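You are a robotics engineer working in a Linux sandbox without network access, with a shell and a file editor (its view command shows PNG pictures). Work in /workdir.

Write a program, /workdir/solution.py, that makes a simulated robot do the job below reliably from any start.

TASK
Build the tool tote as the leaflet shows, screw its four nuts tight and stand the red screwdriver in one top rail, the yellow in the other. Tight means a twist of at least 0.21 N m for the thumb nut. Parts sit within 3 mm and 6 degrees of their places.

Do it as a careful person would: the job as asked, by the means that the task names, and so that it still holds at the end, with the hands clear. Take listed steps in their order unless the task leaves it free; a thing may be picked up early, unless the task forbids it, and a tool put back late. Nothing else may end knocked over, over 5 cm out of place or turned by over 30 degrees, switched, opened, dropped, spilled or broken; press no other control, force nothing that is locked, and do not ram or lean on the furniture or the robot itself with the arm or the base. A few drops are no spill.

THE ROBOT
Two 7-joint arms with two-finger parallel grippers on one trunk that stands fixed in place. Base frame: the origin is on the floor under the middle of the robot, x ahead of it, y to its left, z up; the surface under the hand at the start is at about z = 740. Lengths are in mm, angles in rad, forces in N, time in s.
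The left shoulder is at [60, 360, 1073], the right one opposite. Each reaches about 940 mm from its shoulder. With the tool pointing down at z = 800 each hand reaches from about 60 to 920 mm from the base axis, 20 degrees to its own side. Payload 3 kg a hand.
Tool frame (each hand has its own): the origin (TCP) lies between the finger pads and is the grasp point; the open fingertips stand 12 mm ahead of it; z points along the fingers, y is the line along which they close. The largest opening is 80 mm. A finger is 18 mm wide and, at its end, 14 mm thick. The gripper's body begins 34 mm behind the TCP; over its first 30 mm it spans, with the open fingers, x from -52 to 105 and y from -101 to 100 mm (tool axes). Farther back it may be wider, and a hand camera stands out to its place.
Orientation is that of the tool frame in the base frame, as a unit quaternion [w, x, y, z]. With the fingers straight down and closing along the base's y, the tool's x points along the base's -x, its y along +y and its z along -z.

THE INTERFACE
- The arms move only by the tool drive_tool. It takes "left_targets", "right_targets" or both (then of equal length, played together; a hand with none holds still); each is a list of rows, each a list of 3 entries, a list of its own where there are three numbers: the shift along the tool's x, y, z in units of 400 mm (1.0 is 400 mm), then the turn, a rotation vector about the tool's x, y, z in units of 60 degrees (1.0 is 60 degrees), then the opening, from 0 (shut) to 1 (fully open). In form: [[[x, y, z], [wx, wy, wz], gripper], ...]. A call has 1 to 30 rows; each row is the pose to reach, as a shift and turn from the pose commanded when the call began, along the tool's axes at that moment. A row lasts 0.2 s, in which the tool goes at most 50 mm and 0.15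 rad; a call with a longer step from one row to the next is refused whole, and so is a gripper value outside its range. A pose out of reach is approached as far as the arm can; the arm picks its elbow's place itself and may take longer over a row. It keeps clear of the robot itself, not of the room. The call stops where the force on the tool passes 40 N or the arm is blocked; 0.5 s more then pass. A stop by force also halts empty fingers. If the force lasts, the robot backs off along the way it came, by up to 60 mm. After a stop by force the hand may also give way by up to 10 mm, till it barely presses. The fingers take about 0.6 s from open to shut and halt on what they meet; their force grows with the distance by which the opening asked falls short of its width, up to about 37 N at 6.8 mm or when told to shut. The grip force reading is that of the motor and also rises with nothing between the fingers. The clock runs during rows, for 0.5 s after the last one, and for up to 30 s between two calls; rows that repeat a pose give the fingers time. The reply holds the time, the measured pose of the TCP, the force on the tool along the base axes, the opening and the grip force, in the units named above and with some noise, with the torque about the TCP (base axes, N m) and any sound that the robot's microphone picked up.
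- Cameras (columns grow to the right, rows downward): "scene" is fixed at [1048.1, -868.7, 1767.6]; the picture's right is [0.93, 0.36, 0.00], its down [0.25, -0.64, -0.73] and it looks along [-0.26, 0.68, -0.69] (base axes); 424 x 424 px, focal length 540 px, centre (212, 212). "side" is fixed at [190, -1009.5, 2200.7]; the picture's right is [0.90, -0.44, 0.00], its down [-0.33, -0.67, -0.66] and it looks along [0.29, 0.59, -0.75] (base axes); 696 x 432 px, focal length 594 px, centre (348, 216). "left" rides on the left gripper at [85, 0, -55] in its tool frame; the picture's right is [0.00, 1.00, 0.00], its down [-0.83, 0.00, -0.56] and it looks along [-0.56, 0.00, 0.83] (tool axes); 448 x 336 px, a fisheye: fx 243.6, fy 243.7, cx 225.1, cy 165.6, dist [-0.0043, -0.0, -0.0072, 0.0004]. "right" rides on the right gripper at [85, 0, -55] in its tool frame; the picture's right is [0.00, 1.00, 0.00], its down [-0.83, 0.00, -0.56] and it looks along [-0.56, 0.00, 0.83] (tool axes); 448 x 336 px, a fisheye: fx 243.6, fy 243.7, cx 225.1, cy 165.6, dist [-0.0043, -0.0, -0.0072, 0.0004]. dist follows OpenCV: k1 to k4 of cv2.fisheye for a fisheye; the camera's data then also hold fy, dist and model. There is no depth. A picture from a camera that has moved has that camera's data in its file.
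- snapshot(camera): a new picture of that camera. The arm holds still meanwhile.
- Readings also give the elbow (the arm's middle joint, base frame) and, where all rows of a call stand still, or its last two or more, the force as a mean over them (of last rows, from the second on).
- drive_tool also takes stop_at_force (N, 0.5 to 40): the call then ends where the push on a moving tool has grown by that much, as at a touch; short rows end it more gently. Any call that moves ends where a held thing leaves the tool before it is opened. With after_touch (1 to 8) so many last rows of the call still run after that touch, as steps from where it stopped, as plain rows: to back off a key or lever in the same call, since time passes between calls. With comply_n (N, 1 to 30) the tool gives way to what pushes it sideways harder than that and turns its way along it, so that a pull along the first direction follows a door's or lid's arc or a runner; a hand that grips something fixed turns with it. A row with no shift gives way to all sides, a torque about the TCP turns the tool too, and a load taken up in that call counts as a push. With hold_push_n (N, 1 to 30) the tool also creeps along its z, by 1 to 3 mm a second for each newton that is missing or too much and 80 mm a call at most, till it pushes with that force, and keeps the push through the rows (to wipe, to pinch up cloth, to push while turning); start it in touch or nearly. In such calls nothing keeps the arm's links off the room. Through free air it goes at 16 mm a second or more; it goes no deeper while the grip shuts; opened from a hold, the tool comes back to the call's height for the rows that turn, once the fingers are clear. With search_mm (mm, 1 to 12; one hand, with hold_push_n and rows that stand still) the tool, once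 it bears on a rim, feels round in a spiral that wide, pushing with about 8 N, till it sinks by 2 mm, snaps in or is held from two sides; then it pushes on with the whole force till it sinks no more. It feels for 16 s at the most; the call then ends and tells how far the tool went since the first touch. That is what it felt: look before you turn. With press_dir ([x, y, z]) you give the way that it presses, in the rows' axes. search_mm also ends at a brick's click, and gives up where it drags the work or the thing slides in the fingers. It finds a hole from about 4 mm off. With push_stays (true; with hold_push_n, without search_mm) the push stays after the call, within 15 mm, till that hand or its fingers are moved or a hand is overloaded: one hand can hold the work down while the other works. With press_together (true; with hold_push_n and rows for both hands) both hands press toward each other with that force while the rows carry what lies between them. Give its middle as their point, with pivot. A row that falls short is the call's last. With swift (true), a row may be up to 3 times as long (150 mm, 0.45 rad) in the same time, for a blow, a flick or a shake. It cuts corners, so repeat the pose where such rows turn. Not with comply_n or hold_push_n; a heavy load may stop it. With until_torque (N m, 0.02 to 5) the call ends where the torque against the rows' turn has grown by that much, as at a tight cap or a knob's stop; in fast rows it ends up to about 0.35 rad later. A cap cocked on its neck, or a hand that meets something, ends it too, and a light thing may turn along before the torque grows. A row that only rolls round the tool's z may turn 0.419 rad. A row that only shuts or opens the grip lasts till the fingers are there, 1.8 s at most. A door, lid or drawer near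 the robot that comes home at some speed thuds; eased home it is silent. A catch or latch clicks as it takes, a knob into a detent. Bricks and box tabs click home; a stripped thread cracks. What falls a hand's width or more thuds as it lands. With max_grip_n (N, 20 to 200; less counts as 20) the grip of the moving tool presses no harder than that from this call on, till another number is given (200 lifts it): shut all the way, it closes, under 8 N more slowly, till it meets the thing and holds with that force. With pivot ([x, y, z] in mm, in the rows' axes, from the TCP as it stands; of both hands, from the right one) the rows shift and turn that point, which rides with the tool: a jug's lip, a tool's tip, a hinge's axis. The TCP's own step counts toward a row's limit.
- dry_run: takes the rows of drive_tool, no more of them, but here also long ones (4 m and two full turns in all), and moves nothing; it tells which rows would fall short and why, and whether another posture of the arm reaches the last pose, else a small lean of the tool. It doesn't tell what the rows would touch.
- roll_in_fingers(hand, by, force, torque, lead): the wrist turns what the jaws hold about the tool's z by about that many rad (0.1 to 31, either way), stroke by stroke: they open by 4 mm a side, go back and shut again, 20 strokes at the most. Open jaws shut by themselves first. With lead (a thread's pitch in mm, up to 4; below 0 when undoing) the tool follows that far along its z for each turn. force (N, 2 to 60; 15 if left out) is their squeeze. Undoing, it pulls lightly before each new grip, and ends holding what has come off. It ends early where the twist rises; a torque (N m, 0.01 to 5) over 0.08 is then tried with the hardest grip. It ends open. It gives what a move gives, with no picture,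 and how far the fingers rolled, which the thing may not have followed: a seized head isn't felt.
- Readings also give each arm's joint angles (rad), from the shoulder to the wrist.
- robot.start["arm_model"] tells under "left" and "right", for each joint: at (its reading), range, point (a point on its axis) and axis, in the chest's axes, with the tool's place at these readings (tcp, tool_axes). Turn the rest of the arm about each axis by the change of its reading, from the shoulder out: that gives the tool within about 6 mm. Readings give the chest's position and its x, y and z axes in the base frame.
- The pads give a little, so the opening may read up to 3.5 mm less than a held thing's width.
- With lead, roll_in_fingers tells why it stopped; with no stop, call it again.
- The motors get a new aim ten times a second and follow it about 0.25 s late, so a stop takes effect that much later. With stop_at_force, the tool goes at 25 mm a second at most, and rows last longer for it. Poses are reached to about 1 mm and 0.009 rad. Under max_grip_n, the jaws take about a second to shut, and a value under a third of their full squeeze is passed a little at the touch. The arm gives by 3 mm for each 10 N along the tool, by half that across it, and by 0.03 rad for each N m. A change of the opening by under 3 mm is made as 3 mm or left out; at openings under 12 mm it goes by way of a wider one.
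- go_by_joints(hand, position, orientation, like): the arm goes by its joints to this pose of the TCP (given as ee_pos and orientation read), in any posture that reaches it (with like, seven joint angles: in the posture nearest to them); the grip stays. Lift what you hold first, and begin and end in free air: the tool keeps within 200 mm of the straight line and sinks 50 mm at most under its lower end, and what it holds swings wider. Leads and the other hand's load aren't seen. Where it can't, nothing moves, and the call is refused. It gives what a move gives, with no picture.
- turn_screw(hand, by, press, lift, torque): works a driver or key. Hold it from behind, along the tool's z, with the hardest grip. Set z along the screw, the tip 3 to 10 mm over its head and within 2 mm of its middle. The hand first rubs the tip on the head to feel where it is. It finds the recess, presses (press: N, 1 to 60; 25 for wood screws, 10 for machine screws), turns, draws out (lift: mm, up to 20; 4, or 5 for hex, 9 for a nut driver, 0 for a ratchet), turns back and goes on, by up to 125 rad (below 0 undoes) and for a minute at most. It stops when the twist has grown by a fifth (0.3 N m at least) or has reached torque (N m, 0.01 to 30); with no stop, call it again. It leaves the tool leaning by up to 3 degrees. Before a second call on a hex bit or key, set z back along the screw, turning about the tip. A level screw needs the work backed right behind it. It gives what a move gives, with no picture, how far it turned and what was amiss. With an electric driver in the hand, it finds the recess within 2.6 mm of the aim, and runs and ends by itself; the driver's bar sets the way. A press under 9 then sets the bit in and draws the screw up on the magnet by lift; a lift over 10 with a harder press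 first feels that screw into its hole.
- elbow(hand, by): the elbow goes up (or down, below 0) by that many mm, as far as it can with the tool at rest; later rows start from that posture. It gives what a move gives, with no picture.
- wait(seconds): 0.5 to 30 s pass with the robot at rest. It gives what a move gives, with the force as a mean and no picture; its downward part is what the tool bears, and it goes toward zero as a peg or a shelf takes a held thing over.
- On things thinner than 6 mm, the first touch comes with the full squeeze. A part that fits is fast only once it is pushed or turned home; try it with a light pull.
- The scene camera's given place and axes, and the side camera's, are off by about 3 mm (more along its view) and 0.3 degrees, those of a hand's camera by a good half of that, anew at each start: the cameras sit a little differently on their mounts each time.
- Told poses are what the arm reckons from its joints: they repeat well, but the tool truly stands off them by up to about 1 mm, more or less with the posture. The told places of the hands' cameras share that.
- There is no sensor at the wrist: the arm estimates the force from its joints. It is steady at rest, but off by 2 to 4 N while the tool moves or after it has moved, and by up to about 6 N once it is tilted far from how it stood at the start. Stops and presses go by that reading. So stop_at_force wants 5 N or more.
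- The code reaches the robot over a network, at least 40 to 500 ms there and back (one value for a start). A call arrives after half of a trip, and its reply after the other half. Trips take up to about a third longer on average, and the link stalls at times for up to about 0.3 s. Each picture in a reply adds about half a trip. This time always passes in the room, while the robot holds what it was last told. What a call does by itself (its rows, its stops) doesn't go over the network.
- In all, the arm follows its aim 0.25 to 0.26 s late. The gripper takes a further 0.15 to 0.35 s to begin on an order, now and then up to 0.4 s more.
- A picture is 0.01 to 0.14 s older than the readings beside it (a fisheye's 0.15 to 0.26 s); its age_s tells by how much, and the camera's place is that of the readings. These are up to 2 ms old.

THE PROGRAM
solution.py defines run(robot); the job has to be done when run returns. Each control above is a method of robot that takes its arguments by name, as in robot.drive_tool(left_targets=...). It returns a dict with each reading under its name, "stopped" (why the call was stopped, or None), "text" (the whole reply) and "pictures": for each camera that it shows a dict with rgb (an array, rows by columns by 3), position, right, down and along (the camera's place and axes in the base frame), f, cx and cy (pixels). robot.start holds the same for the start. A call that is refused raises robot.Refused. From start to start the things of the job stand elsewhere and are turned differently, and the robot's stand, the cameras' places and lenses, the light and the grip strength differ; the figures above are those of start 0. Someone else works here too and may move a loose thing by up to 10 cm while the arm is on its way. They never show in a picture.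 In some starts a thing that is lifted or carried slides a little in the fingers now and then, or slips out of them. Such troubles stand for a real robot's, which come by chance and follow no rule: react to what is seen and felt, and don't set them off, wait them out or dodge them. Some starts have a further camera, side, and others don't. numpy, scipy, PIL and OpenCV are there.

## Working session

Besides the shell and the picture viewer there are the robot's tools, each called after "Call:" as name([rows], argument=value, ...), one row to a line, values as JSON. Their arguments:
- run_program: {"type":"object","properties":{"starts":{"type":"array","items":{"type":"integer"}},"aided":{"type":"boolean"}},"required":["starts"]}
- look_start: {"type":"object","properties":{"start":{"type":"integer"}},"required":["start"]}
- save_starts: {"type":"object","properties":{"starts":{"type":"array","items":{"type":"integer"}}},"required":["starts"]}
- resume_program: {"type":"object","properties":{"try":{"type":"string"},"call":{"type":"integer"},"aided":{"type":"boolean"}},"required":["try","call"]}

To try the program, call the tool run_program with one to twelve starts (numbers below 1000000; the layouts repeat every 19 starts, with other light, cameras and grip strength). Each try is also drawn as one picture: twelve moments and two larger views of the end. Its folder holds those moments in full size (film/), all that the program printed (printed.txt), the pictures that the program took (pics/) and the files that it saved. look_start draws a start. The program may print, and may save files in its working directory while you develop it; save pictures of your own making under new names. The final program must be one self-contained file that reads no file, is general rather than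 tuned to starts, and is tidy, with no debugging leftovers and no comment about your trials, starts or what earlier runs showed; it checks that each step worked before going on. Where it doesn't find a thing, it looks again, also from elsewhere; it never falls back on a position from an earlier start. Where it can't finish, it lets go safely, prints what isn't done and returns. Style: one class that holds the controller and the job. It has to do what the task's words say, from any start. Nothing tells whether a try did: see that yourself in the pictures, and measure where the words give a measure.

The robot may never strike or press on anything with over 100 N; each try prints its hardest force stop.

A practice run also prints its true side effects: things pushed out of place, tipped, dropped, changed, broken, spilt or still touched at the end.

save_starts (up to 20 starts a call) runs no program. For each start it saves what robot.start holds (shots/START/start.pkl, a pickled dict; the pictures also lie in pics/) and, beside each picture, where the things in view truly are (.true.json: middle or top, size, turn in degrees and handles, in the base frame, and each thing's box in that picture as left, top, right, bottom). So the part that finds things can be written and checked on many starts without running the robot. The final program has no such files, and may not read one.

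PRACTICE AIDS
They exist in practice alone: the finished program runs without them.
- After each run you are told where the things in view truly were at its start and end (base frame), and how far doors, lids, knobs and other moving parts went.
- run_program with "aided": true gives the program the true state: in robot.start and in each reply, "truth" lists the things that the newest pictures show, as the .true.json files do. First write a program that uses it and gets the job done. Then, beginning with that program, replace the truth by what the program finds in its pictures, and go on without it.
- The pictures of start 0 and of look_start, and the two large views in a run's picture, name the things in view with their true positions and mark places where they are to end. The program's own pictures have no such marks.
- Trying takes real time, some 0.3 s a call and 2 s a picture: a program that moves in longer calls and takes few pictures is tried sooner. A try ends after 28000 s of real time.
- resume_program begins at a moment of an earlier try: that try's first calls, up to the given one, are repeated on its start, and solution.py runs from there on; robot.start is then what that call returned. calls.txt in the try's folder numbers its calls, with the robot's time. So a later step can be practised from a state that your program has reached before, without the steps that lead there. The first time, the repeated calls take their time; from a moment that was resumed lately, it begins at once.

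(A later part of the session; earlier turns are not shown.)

Call:
run_program(starts=[39,41,43,45,54,57,52,42,47,24], aided=true)

```text
start 39: the program ran to its end; ended at 1530 s after 812 calls; force stops 0; side effects: none; picture: runs/021_start39/film.png
truly, at the start (base frame, mm): tote floor middle [730.0, 50.0, 793.0], turned -90.0 degrees; slotted corner post middle [873.0, -6.0, 777.0], turned -22.0 degrees; slotted corner post middle [588.0, -264.0, 777.0], turned 173.0 degrees; slotted corner post middle [605.0, -75.0, 777.0], turned 81.0 degrees; slotted corner post middle [824.0, -373.0, 777.0], turned 2.0 degrees; long side board middle [722.0, 360.0, 781.0], turned -99.0 degrees; short end board middle [586.0, 311.0, 781.0], turned -99.0 degrees; notched divider middle [648.0, 299.0, 783.0], turned -99.0 degrees; long side board middle [784.0, 350.0, 781.0], turned -99.0 degrees; short end board middle [609.0, 449.0, 781.0], turned -99.0 degrees; notched divider middle [671.0, 441.0, 783.0], turned -99.0 degrees; handle board middle [846.0, 340.0, 820.0], turned -99.0 degrees; top rail middle [757.0, -147.0, 745.0], turned -87.0 degrees; short screwdriver middle [942.0, -349.0, 812.0], turned -102.0 degrees; top rail middle [779.0, -276.0, 745.0], turned -93.0 degrees; short screwdriver middle [960.0, -264.0, 812.0], turned -102.0 degrees
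truly, at the end (base frame, mm): tote floor middle [654.0, 20.0, 793.0], turned -70.0 degrees; slotted corner post middle [671.0, 148.0, 791.0], turned -159.0 degrees; slotted corner post middle [638.0, -109.0, 791.0], turned -160.0 degrees; slotted corner post middle [558.0, 107.0, 791.0], turned 109.0 degrees; slotted corner post middle [750.0, -67.0, 791.0], turned 110.0 degrees; long side board middle [597.0, 0.0, 793.0], turned -70.0 degrees; short end board middle [694.0, -87.0, 793.0], turned -160.0 degrees; notched divider middle [643.0, 48.0, 791.0], turned -160.0 degrees; long side board middle [711.0, 41.0, 793.0], turned 110.0 degrees; short end board middle [615.0, 127.0, 793.0], turned -160.0 degrees; notched divider middle [664.0, -8.0, 791.0], turned -160.0 degrees; handle board middle [654.0, 20.0, 828.0], turned -70.0 degrees; top rail middle [619.0, 118.0, 833.0], turned 110.0 degrees; short screwdriver middle [942.0, -349.0, 812.0], turned -102.0 degrees; top rail middle [690.0, -77.0, 833.0], turned -70.0 degrees; short screwdriver middle [960.0, -264.0, 812.0], turned -102.0 degrees

start 41: the program ran to its end; ended at 1643 s after 769 calls; force stops 0; side effects: none; picture: runs/021_start41/film.png
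truly, at the start (base frame, mm): tote floor middle [720.0, 44.0, 793.0], turned 175.0 degrees; slotted corner post middle [552.0, -130.0, 777.0], turned -17.0 degrees; slotted corner post middle [801.0, -295.0, 777.0], turned -92.0 degrees; slotted corner post middle [884.0, -86.0, 777.0], turned 32.0 degrees; slotted corner post middle [758.0, -88.0, 777.0], turned 106.0 degrees; long side board middle [722.0, 360.0, 781.0], turned -92.0 degrees; short end board middle [594.0, 294.0, 781.0], turned -92.0 degrees; notched divider middle [657.0, 290.0, 783.0], turned -92.0 degrees; long side board middle [785.0, 358.0, 781.0], turned -92.0 degrees; short end board middle [598.0, 434.0, 781.0], turned -92.0 degrees; notched divider middle [661.0, 434.0, 783.0], turned -92.0 degrees; handle board middle [848.0, 356.0, 820.0], turned -92.0 degrees; top rail middle [722.0, -150.0, 745.0], turned 91.0 degrees; short screwdriver middle [882.0, -384.0, 812.0], turned -92.0 degrees; top rail middle [746.0, -220.0, 745.0], turned -89.0 degrees; short screwdriver middle [886.0, -296.0, 812.0], turned -92.0 degrees
truly, at the end (base frame, mm): tote floor middle [647.0, -19.0, 793.0], turned 98.0 degrees; slotted corner post middle [690.0, 103.0, 791.0], turned -82.0 degrees; slotted corner post middle [605.0, -141.0, 791.0], turned -82.0 degrees; slotted corner post middle [723.0, -124.0, 791.0], turned 99.0 degrees; slotted corner post middle [571.0, 86.0, 791.0], turned 8.0 degrees; long side board middle [588.0, -27.0, 793.0], turned -82.0 degrees; short end board middle [664.0, -133.0, 793.0], turned -172.0 degrees; notched divider middle [651.0, -48.0, 791.0], turned -172.0 degrees; long side board middle [706.0, -10.0, 793.0], turned -82.0 degrees; short end board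 middle [631.0, 94.0, 793.0], turned -172.0 degrees; notched divider middle [643.0, 11.0, 791.0], turned -172.0 degrees; handle board middle [647.0, -18.0, 828.0], turned -82.0 degrees; top rail middle [632.0, 84.0, 833.0], turned 98.0 degrees; short screwdriver middle [632.0, 78.0, 845.0], turned -175.0 degrees; top rail middle [662.0, -122.0, 833.0], turned -82.0 degrees; short screwdriver middle [662.0, -117.0, 845.0], turned -9.0 degrees

start 43: the program ran to its end; ended at 1298 s after 771 calls; force stops 1, the hardest at 40 N; side effects: none; picture: runs/021_start43/film.png
truly, at the start (base frame, mm): tote floor middle [790.0, 95.0, 793.0], turned 93.0 degrees; slotted corner post middle [618.0, -79.0, 777.0], turned -35.0 degrees; slotted corner post middle [632.0, 31.0, 777.0], turned 164.0 degrees; slotted corner post middle [637.0, -257.0, 777.0], turned 117.0 degrees; slotted corner post middle [717.0, -250.0, 777.0], turned -78.0 degrees; long side board middle [722.0, 425.0, 781.0], turned -88.0 degrees; short end board middle [597.0, 352.0, 781.0], turned -88.0 degrees; notched divider middle [661.0, 352.0, 783.0], turned -88.0 degrees; long side board middle [785.0, 427.0, 781.0], turned -88.0 degrees; short end board middle [594.0, 492.0, 781.0], turned -88.0 degrees; notched divider middle [657.0, 496.0, 783.0], turned -88.0 degrees; handle board middle [848.0, 429.0, 820.0], turned -88.0 degrees; top rail middle [762.0, -92.0, 745.0], turned 89.0 degrees; short screwdriver middle [889.0, -263.0, 812.0], turned -97.0 degrees; top rail middle [763.0, -172.0, 745.0], turned -90.0 degrees; short screwdriver middle [899.0, -176.0, 812.0], turned -97.0 degrees
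truly, at the end (base frame, mm): tote floor middle [640.0, 21.0, 793.0], turned 108.0 degrees; slotted corner post middle [619.0, -107.0, 791.0], turned 20.0 degrees; slotted corner post middle [548.0, 112.0, 791.0], turned 108.0 degrees; slotted corner post middle [661.0, 149.0, 791.0], turned -163.0 degrees; slotted corner post middle [733.0, -70.0, 791.0], turned -71.0 degrees; long side board middle [583.0, 3.0, 793.0], turned -72.0 degrees; short end board middle [604.0, 130.0, 793.0], turned -162.0 degrees; notched divider middle [661.0, 352.0, 783.0], turned -88.0 degrees; long side board middle [786.0, 368.0, 781.0], turned -88.0 degrees; short end board middle [676.0, -88.0, 793.0], turned -162.0 degrees; notched divider middle [657.0, 496.0, 783.0], turned -88.0 degrees; handle board middle [848.0, 429.0, 820.0], turned -88.0 degrees; top rail middle [683.0, -361.0, 745.0], turned 120.0 degrees; short screwdriver middle [889.0, -263.0, 812.0], turned -97.0 degrees; top rail middle [828.0, -433.0, 745.0], turned -90.0 degrees; short screwdriver middle [899.0, -176.0, 812.0], turned -97.0 degrees

start 45: the program ran to its end; ended at 1313 s after 788 calls; force stops 0; side effects: none; picture: runs/021_start45/film.png
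truly, at the start (base frame, mm): tote floor middle [766.0, 2.0, 793.0], turned -176.0 degrees; slotted corner post middle [888.0, -260.0, 777.0], turned -77.0 degrees; slotted corner post middle [567.0, -380.0, 777.0], turned 25.0 degrees; slotted corner post middle [655.0, -559.0, 777.0], turned -123.0 degrees; slotted corner post middle [587.0, -102.0, 777.0], turned -49.0 degrees; long side board middle [720.0, 280.0, 781.0], turned -76.0 degrees; short end board middle [614.0, 182.0, 781.0], turned -76.0 degrees; notched divider middle [676.0, 195.0, 783.0], turned -76.0 degrees; long side board middle [781.0, 296.0, 781.0], turned -76.0 degrees; short end board middle [581.0, 318.0, 781.0], turned -76.0 degrees; notched divider middle [641.0, 335.0, 783.0], turned -76.0 degrees; handle board middle [842.0, 311.0, 820.0], turned -76.0 degrees; top rail middle [704.0, -251.0, 745.0], turned 79.0 degrees; short screwdriver middle [773.0, -507.0, 812.0], turned -96.0 degrees; top rail middle [714.0, -347.0, 745.0], turned -93.0 degrees; short screwdriver middle [781.0, -420.0, 812.0], turned -96.0 degrees
truly, at the end (base frame, mm): tote floor middle [619.0, -90.0, 793.0], turned -93.0 degrees; slotted corner post middle [565.0, 28.0, 791.0], turned -93.0 degrees; slotted corner post middle [672.0, -208.0, 791.0], turned 88.0 degrees; slotted corner post middle [685.0, 21.0, 791.0], turned -93.0 degrees; slotted corner post middle [553.0, -202.0, 791.0], turned -3.0 degrees; long side board middle [678.0, -93.0, 793.0], turned -93.0 degrees; short end board middle [624.0, 24.0, 793.0], turned -3.0 degrees; notched divider middle [616.0, -120.0, 791.0], turned -3.0 degrees; long side board middle [559.0, -86.0, 793.0], turned -93.0 degrees; short end board middle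 [612.0, -205.0, 793.0], turned -3.0 degrees; notched divider middle [620.0, -61.0, 791.0], turned -3.0 degrees; handle board middle [618.0, -91.0, 828.0], turned -93.0 degrees; top rail middle [624.0, 14.0, 833.0], turned 87.0 degrees; short screwdriver middle [623.0, 8.0, 845.0], turned -69.0 degrees; top rail middle [612.0, -194.0, 833.0], turned -93.0 degrees; short screwdriver middle [612.0, -189.0, 845.0], turned -24.0 degrees

start 54: the program ran to its end; ended at 313 s after 135 calls; force stops 0; side effects: none; picture: runs/021_start54/film.png
truly, at the start (base frame, mm): tote floor middle [705.0, 59.0, 793.0], turned 14.0 degrees; slotted corner post middle [593.0, -344.0, 777.0], turned -168.0 degrees; slotted corner post middle [577.0, -216.0, 777.0], turned -6.0 degrees; slotted corner post middle [679.0, -443.0, 777.0], turned 164.0 degrees; slotted corner post middle [618.0, -137.0, 777.0], turned 64.0 degrees; long side board middle [710.0, 360.0, 781.0], turned -94.0 degrees; short end board middle [580.0, 298.0, 781.0], turned -94.0 degrees; notched divider middle [643.0, 292.0, 783.0], turned -94.0 degrees; long side board middle [773.0, 356.0, 781.0], turned -94.0 degrees; short end board middle [589.0, 438.0, 781.0], turned -94.0 degrees; notched divider middle [652.0, 436.0, 783.0], turned -94.0 degrees; handle board middle [836.0, 352.0, 820.0], turned -94.0 degrees; top rail middle [749.0, -115.0, 745.0], turned 89.0 degrees; short screwdriver middle [929.0, -311.0, 812.0], turned -90.0 degrees; top rail middle [715.0, -250.0, 745.0], turned 145.0 degrees; short screwdriver middle [929.0, -223.0, 812.0], turned -90.0 degrees
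truly, at the end (base frame, mm): tote floor middle [705.0, 59.0, 793.0], turned 14.0 degrees; slotted corner post middle [593.0, -344.0, 777.0], turned -168.0 degrees; slotted corner post middle [577.0, -216.0, 777.0], turned -6.0 degrees; slotted corner post middle [679.0, -443.0, 777.0], turned 164.0 degrees; slotted corner post middle [539.0, -120.0, 755.0], turned 71.0 degrees; long side board middle [710.0, 360.0, 781.0], turned -94.0 degrees; short end board middle [580.0, 298.0, 781.0], turned -94.0 degrees; notched divider middle [643.0, 292.0, 783.0], turned -94.0 degrees; long side board middle [773.0, 356.0, 781.0], turned -94.0 degrees; short end board middle [589.0, 438.0, 781.0], turned -94.0 degrees; notched divider middle [652.0, 436.0, 783.0], turned -94.0 degrees; handle board middle [836.0, 352.0, 820.0], turned -94.0 degrees; top rail middle [749.0, -115.0, 745.0], turned 89.0 degrees; short screwdriver middle [929.0, -311.0, 812.0], turned -90.0 degrees; top rail middle [715.0, -250.0, 745.0], turned 145.0 degrees; short screwdriver middle [929.0, -223.0, 812.0], turned -90.0 degrees

start 57: the program ran to its end; ended at 1705 s after 994 calls; force stops 1, the hardest at 40 N; side effects: none; picture: runs/021_start57/film.png
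truly, at the start (base frame, mm): tote floor middle [696.0, 125.0, 793.0], turned -81.0 degrees; slotted corner post middle [865.0, 174.0, 777.0], turned -139.0 degrees; slotted corner post middle [608.0, -67.0, 777.0], turned 81.0 degrees; slotted corner post middle [690.0, -371.0, 777.0], turned 4.0 degrees; slotted corner post middle [550.0, 5.0, 777.0], turned -50.0 degrees; long side board middle [723.0, 466.0, 781.0], turned -79.0 degrees; short end board middle [613.0, 373.0, 781.0], turned -79.0 degrees; notched divider middle [675.0, 383.0, 783.0], turned -79.0 degrees; long side board middle [785.0, 477.0, 781.0], turned -79.0 degrees; short end board middle [586.0, 511.0, 781.0], turned -79.0 degrees; notched divider middle [648.0, 525.0, 783.0], turned -79.0 degrees; handle board middle [847.0, 489.0, 820.0], turned -79.0 degrees; top rail middle [719.0, -100.0, 745.0], turned -82.0 degrees; short screwdriver middle [753.0, -293.0, 812.0], turned -61.0 degrees; top rail middle [877.0, -77.0, 745.0], turned 11.0 degrees; short screwdriver middle [710.0, -217.0, 812.0], turned -61.0 degrees
truly, at the end (base frame, mm): tote floor middle [657.0, 16.0, 793.0], turned -65.0 degrees; slotted corner post middle [663.0, 145.0, 791.0], turned -155.0 degrees; slotted corner post middle [650.0, -114.0, 791.0], turned 116.0 degrees; slotted corner post middle [759.0, -64.0, 791.0], turned 26.0 degrees; slotted corner post middle [554.0, 95.0, 791.0], turned -64.0 degrees; long side board middle [710.0, 41.0, 793.0], turned -65.0 degrees; short end board middle [609.0, 120.0, 793.0], turned -155.0 degrees; notched divider middle [644.0, 43.0, 791.0], turned -155.0 degrees; long side board middle [602.0, -10.0, 793.0], turned 115.0 degrees; short end board middle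 [705.0, -88.0, 793.0], turned -155.0 degrees; notched divider middle [669.0, -12.0, 791.0], turned -155.0 degrees; handle board middle [657.0, 16.0, 828.0], turned -65.0 degrees; top rail middle [613.0, 110.0, 833.0], turned 114.0 degrees; short screwdriver middle [699.0, -74.0, 845.0], turned -50.0 degrees; top rail middle [701.0, -79.0, 833.0], turned -65.0 degrees; short screwdriver middle [616.0, 105.0, 845.0], turned -111.0 degrees

start 52: the program ran to its end; ended at 1523 s after 805 calls; force stops 0; side effects: none; picture: runs/021_start52/film.png
truly, at the start (base frame, mm): tote floor middle [788.0, -76.0, 793.0], turned -101.0 degrees; slotted corner post middle [574.0, 94.0, 777.0], turned 155.0 degrees; slotted corner post middle [558.0, -257.0, 777.0], turned 177.0 degrees; slotted corner post middle [617.0, -288.0, 777.0], turned 73.0 degrees; slotted corner post middle [567.0, -376.0, 777.0], turned 168.0 degrees; long side board middle [738.0, 299.0, 781.0], turned -101.0 degrees; short end board middle [601.0, 253.0, 781.0], turned -101.0 degrees; notched divider middle [663.0, 240.0, 783.0], turned -101.0 degrees; long side board middle [800.0, 287.0, 781.0], turned -101.0 degrees; short end board middle [627.0, 391.0, 781.0], turned -101.0 degrees; notched divider middle [689.0, 381.0, 783.0], turned -101.0 degrees; handle board middle [862.0, 276.0, 820.0], turned -101.0 degrees; top rail middle [573.0, -54.0, 745.0], turned 12.0 degrees; short screwdriver middle [736.0, -452.0, 812.0], turned -116.0 degrees; top rail middle [803.0, -283.0, 745.0], turned -84.0 degrees; short screwdriver middle [775.0, -373.0, 812.0], turned -116.0 degrees
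truly, at the end (base frame, mm): tote floor middle [637.0, -19.0, 793.0], turned -86.0 degrees; slotted corner post middle [568.0, 92.0, 791.0], turned -176.0 degrees; slotted corner post middle [705.0, -129.0, 791.0], turned -176.0 degrees; slotted corner post middle [585.0, -138.0, 791.0], turned 94.0 degrees; slotted corner post middle [688.0, 101.0, 791.0], turned -176.0 degrees; long side board middle [697.0, -13.0, 793.0], turned -86.0 degrees; short end board middle [645.0, -132.0, 793.0], turned -176.0 degrees; notched divider middle [638.0, -48.0, 791.0], turned -176.0 degrees; long side board middle [577.0, -22.0, 793.0], turned -86.0 degrees; short end board middle [627.0, 96.0, 793.0], turned -176.0 degrees; notched divider middle [634.0, 11.0, 791.0], turned -176.0 degrees; handle board middle [636.0, -18.0, 828.0], turned -86.0 degrees; top rail middle [628.0, 85.0, 833.0], turned 94.0 degrees; short screwdriver middle [629.0, 80.0, 845.0], turned 173.0 degrees; top rail middle [644.0, -122.0, 833.0], turned -86.0 degrees; short screwdriver middle [644.0, -117.0, 845.0], turned -37.0 degrees

start 42: the program ran to its end; ended at 1108 s after 629 calls; force stops 0; side effects: none; picture: runs/021_start42/film.png
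truly, at the start (base frame, mm): tote floor middle [754.0, 63.0, 793.0], turned 11.0 degrees; slotted corner post middle [576.0, -373.0, 777.0], turned -108.0 degrees; slotted corner post middle [716.0, -361.0, 777.0], turned -43.0 degrees; slotted corner post middle [604.0, -237.0, 777.0], turned 97.0 degrees; slotted corner post middle [808.0, -94.0, 777.0], turned 13.0 degrees; long side board middle [737.0, 348.0, 781.0], turned -99.0 degrees; short end board middle [602.0, 298.0, 781.0], turned -99.0 degrees; notched divider middle [664.0, 287.0, 783.0], turned -99.0 degrees; long side board middle [799.0, 338.0, 781.0], turned -99.0 degrees; short end board middle [623.0, 437.0, 781.0], turned -99.0 degrees; notched divider middle [686.0, 429.0, 783.0], turned -99.0 degrees; handle board middle [861.0, 329.0, 820.0], turned -99.0 degrees; top rail middle [555.0, -51.0, 745.0], turned -180.0 degrees; short screwdriver middle [858.0, -337.0, 812.0], turned -100.0 degrees; top rail middle [712.0, -220.0, 745.0], turned -135.0 degrees; short screwdriver middle [874.0, -250.0, 812.0], turned -100.0 degrees
truly, at the end (base frame, mm): tote floor middle [653.0, -52.0, 793.0], turned 78.0 degrees; slotted corner post middle [618.0, 72.0, 791.0], turned -102.0 degrees; slotted corner post middle [736.0, 47.0, 791.0], turned -12.0 degrees; slotted corner post middle [687.0, -177.0, 791.0], turned 168.0 degrees; slotted corner post middle [570.0, -153.0, 791.0], turned 79.0 degrees; long side board middle [594.0, -40.0, 793.0], turned -102.0 degrees; short end board middle [628.0, -165.0, 793.0], turned -12.0 degrees; notched divider middle [647.0, -81.0, 791.0], turned -12.0 degrees; long side board middle [711.0, -66.0, 793.0], turned -103.0 degrees; short end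 board middle [677.0, 59.0, 793.0], turned -12.0 degrees; notched divider middle [659.0, -23.0, 791.0], turned 168.0 degrees; handle board middle [653.0, -52.0, 828.0], turned 78.0 degrees; top rail middle [631.0, -155.0, 838.0], turned -102.0 degrees; short screwdriver middle [858.0, -337.0, 812.0], turned -100.0 degrees; top rail middle [707.0, -278.0, 745.0], turned -90.0 degrees; short screwdriver middle [874.0, -250.0, 812.0], turned -100.0 degrees

start 47: the program ran to its end; ended at 1041 s after 496 calls; force stops 0; side effects: none; picture: runs/021_start47/film.png
truly, at the start (base frame, mm): tote floor middle [737.0, 170.0, 793.0], turned -17.0 degrees; slotted corner post middle [669.0, 13.0, 777.0], turned -82.0 degrees; slotted corner post middle [654.0, -226.0, 777.0], turned -80.0 degrees; slotted corner post middle [588.0, -165.0, 777.0], turned -130.0 degrees; slotted corner post middle [755.0, -360.0, 777.0], turned 58.0 degrees; long side board middle [714.0, 475.0, 781.0], turned -98.0 degrees; short end board middle [579.0, 423.0, 781.0], turned -98.0 degrees; notched divider middle [641.0, 412.0, 783.0], turned -98.0 degrees; long side board middle [776.0, 467.0, 781.0], turned -98.0 degrees; short end board middle [598.0, 562.0, 781.0], turned -98.0 degrees; notched divider middle [661.0, 555.0, 783.0], turned -98.0 degrees; handle board middle [839.0, 458.0, 820.0], turned -98.0 degrees; top rail middle [847.0, -51.0, 745.0], turned 87.0 degrees; short screwdriver middle [801.0, -287.0, 812.0], turned -82.0 degrees; top rail middle [667.0, -92.0, 745.0], turned -94.0 degrees; short screwdriver middle [789.0, -201.0, 812.0], turned -82.0 degrees
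truly, at the end (base frame, mm): tote floor middle [615.0, 8.0, 793.0], turned 87.0 degrees; slotted corner post middle [551.0, -105.0, 791.0], turned -3.0 degrees; slotted corner post middle [680.0, 119.0, 791.0], turned -3.0 degrees; slotted corner post middle [670.0, -110.0, 791.0], turned -2.0 degrees; slotted corner post middle [560.0, 125.0, 791.0], turned -3.0 degrees; long side board middle [675.0, 5.0, 793.0], turned -93.0 degrees; short end board middle [610.0, -108.0, 793.0], turned 178.0 degrees; notched divider middle [641.0, 413.0, 783.0], turned -98.0 degrees; long side board middle [708.0, 181.0, 743.0], turned 175.0 degrees; short end board middle [621.0, 122.0, 793.0], turned 177.0 degrees; notched divider middle [661.0, 555.0, 783.0], turned -98.0 degrees; handle board middle [838.0, 458.0, 820.0], turned -98.0 degrees; top rail middle [847.0, -51.0, 745.0], turned 87.0 degrees; short screwdriver middle [800.0, -287.0, 812.0], turned -82.0 degrees; top rail middle [624.0, -409.0, 745.0], turned -90.0 degrees; short screwdriver middle [789.0, -201.0, 812.0], turned -82.0 degrees

start 24: the program ran to its end; ended at 1613 s after 862 calls; force stops 0; side effects: none; picture: runs/021_start24/film.png
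truly, at the start (base frame, mm): tote floor middle [790.0, 95.0, 793.0], turned 93.0 degrees; slotted corner post middle [618.0, -79.0, 777.0], turned -35.0 degrees; slotted corner post middle [632.0, 31.0, 777.0], turned 164.0 degrees; slotted corner post middle [637.0, -257.0, 777.0], turned 117.0 degrees; slotted corner post middle [717.0, -250.0, 777.0], turned -78.0 degrees; long side board middle [722.0, 425.0, 781.0], turned -88.0 degrees; short end board middle [597.0, 352.0, 781.0], turned -88.0 degrees; notched divider middle [661.0, 352.0, 783.0], turned -88.0 degrees; long side board middle [785.0, 427.0, 781.0], turned -88.0 degrees; short end board middle [594.0, 492.0, 781.0], turned -88.0 degrees; notched divider middle [657.0, 496.0, 783.0], turned -88.0 degrees; handle board middle [848.0, 429.0, 820.0], turned -88.0 degrees; top rail middle [762.0, -92.0, 745.0], turned 89.0 degrees; short screwdriver middle [889.0, -263.0, 812.0], turned -97.0 degrees; top rail middle [763.0, -172.0, 745.0], turned -90.0 degrees; short screwdriver middle [899.0, -176.0, 812.0], turned -97.0 degrees
truly, at the end (base frame, mm): tote floor middle [636.0, 8.0, 793.0], turned 104.0 degrees; slotted corner post middle [605.0, -118.0, 791.0], turned 14.0 degrees; slotted corner post middle [668.0, 135.0, 791.0], turned 104.0 degrees; slotted corner post middle [550.0, 105.0, 791.0], turned 103.0 degrees; slotted corner post middle [722.0, -89.0, 791.0], turned -76.0 degrees; long side board middle [695.0, 24.0, 793.0], turned -76.0 degrees; short end board middle [610.0, 120.0, 793.0], turned -166.0 degrees; notched divider middle [629.0, 38.0, 791.0], turned -166.0 degrees; long side board middle [578.0, -7.0, 793.0], turned 104.0 degrees; short end board middle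 [664.0, -103.0, 793.0], turned -166.0 degrees; notched divider middle [643.0, -21.0, 791.0], turned -166.0 degrees; handle board middle [636.0, 9.0, 828.0], turned -76.0 degrees; top rail middle [611.0, 109.0, 833.0], turned 104.0 degrees; short screwdriver middle [660.0, -88.0, 845.0], turned -22.0 degrees; top rail middle [661.0, -93.0, 833.0], turned -76.0 degrees; short screwdriver middle [612.0, 104.0, 845.0], turned -112.0 degrees
```

```bash
cd /workdir; cat tr.sh lg.sh tl.sh; ./tr.sh 021
```

```text
#!/bin/bash
# tr.sh RUN : troubles per start
for d in $(printf 'runs/%03d_start*' $1); do echo "## ${d#*start} $(grep -E '^PRINT (Not|The)' $d/log.txt | cut -c7-60)"; awk '/^== ck/{ck=$2" "$5" b"$7} /^  #[0-9]+ t=/{n=$1; last=$0} /^(TROUBLE|CRASH)/{sub(/TROUBLE /,""); sub(/build>/,""); sub(/step>/,""); s=$0; if (s==p) printf "+"; else printf "%s  %s %s %s", (p?"\n":""), ck, n, s; p=s} END{if(p) print ""}' $d/log.txt | cut -c1-170; done
#!/bin/bash
# lg.sh RUN START FROM_PATTERN [NLINES] : compact log
f=$(printf 'runs/%03d_start%d/log.txt' $1 $2)
grep -A${4:-40} -m1 -- "$3" $f | sed -e 's/  #/#/' -e 's/ drive / /' -e 's/stopped in row \([0-9]*\) (\w* hand): the force on the tool changed by as much.*/STOP r\1/' -e 's/ T=\[[^]]*\]//' -e 's/, /,/g' | cut -c1-${5:-170}
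#!/bin/bash
# tl.sh RUN START N : last N log lines before the traceback + error
f=$(printf 'runs/%03d_start%d/log.txt' $1 $2)
grep -E '^(  #|==|[a-z]+ )' $f | grep -v ' pic ' | tail -${3:-8} | sed -e 's/  #/#/' -e 's/ drive / /' -e 's/stopped in row \([0-9]*\) (\w* hand): the force on the tool changed by as much.*/STOP r\1/' -e 's/ T=\[[^]]*\]//' -e 's/, /,/g' | cut -c1-${4:-190}
grep -E '^  File' $f | sed 's/.* in //' | tr '\n' '>'; tail -1 $f | cut -c1-150
## 3 
```

```bash
cd /workdir && ./tr.sh 21
```

```text
## 24 The tote is built.
  ck3 t=240.9 b2 #117 a thumb nut is not where it was bring_floor>clear_way>put_aside>pick>take_hold>come_to>sight
  ck17 t=815.8 b9 #490 the tote is not where it was put_in>tote_in
## 39 Not done: 1 x thumb nut, 1 x red screwdriver, 1 x yell
  ck7 t=303.5 b3 #178 the tote is not where it was bring_floor>drag_floor>look_at_tote>tote_in
  ck18 t=858.2 b12 #474 a top rail is not where it was put_in>bring_over>pick>take_hold>come_to>sight
  ck23 t=1284.0 b16 #671 a thumb nut can't be brought to its place step++++
## 41 The tote is built.
  ck13 t=682.6 b9 #361 the tote is not where it was put_in>line_up>tote_in
  ck18 t=982.4 b13 #526 a thumb nut does not go down its rod set_nut>_tighten>tighten>sight_nut
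  ck22 t=1380.4 b16 #670 a thumb nut does not go down its rod set_nut>_tighten>sight_nut
## 42 Not done: 2 x top rail, 4 x thumb nut, 1 x red screwdr
  ck4 t=228.3 b2 #131 a thumb nut is not where it was bring_floor>clear_way>put_aside>pick>take_hold>come_to>sight
  ck16 t=720.5 b11 #452 a top rail is not seen in its place put_in
  ck17 t=813.7 b11 #495 a top rail is not where it was put_in>bring_over>pick>take_hold>come_to>sight+++
## 43 Not done: 1 x long board, 2 x divider, 1 x handle boar
  ck14 t=657.8 b7 #352 a part met the tote too early put_in>line_up>settle
  ck15 t=742.4 b7 #429 the tote is not where it was go_on_with>put_in>line_up>tote_in
  ck16 t=850.0 b7 #569 the left arm did not get where it was sent go_on_with>put_in>line_up>settle>move>drive
  ck17 t=1034.2 b7 #653 the tote is not where it was go_on_with>put_in>line_up>side_views>tote_in
  ck18 t=1152.4 b7 #761 a long board does not go into its place go_on_with>put_in
## 45 The tote is built.
  ck15 t=617.3 b12 #401 the tote is not where it was put_in>line_up>tote_in
  ck18 t=736.6 b13 #465 a thumb nut slipped out of the fingers set_nut>bring_over>travel>drive>check_grip+
## 47 Not done: 1 x long board, 2 x divider, 1 x handle boar
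  ck14 t=670.2 b7 #325 a long board slipped out of the fingers put_in>bring_over>travel>drive>check_grip
  ck15 t=744.5 b7 #366 the fingers did not close on a long board put_in>bring_over>pick>take_hold+++
## 52 The tote is built.
  ck14 t=570.7 b6 #312 a long board slipped out of the fingers put_in>bring_over>travel>drive>check_grip
  ck23 t=1020.2 b13 #574 the tote is not where it was set_nut>line_up>tote_in
## 54 Not done: 4 x corner post, 2 x short board, 2 x long b
  ck0 t=109.7 b0 #65 a corner post slipped out of the fingers put_in>bring_over>travel>drive>check_grip
  ck2 t=270.6 b0 #120 the left arm did not get where it was sent go_on_with>set_down>travel>drive
  ck2 t=270.6 b0 #121 the left arm did not get where it was sent take_stock>travel>drive++
## 57 The tote is built.
  ck4 t=255.6 b4 #149 a top rail is not where it was bring_floor>clear_way>make_room><genexpr>>slide>sight
  ck19 t=748.9 b7 #448 the left arm did not get where it was sent put_in>line_up>move>drive
  ck23 t=974.1 b10 #602 the tote is not where it was put_in>line_up>side_views>tote_in
  ck27 t=1165.3 b13 #742 a thumb nut does not go down its rod set_nut>_tighten>tighten>sight_nut
  ck33 t=1544.5 b17 #927 the tote is not where it was put_in>line_up>side_views>tote_in
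```

```bash
cd /workdir && wc -l src/* && ls
```

```text
   200 src/10_geometry.py
   279 src/20_parts.py
   161 src/30_vision.py
   104 src/35_find.py
    86 src/40_paths.py
   197 src/50_arms.py
   330 src/55_look.py
   251 src/60_plan.py
   271 src/65_handle.py
    90 src/70_nuts.py
   153 src/80_job.py
    25 src/dev.txt
  2147 total
__pycache__
ba.py
base.txt
cam.py
chk.py
cl.sh
dry.py
dry.sh
ed.py
fuzz.py
fz.sh
lg.sh
mk.sh
off.py
pics
rect.py
resc.py
resc2.py
rs.py
runs
sh.py
shots
solution.py
src
start0
steps.py
t.py
tl.py
tl.sh
tr.sh
v
w.py
x
```

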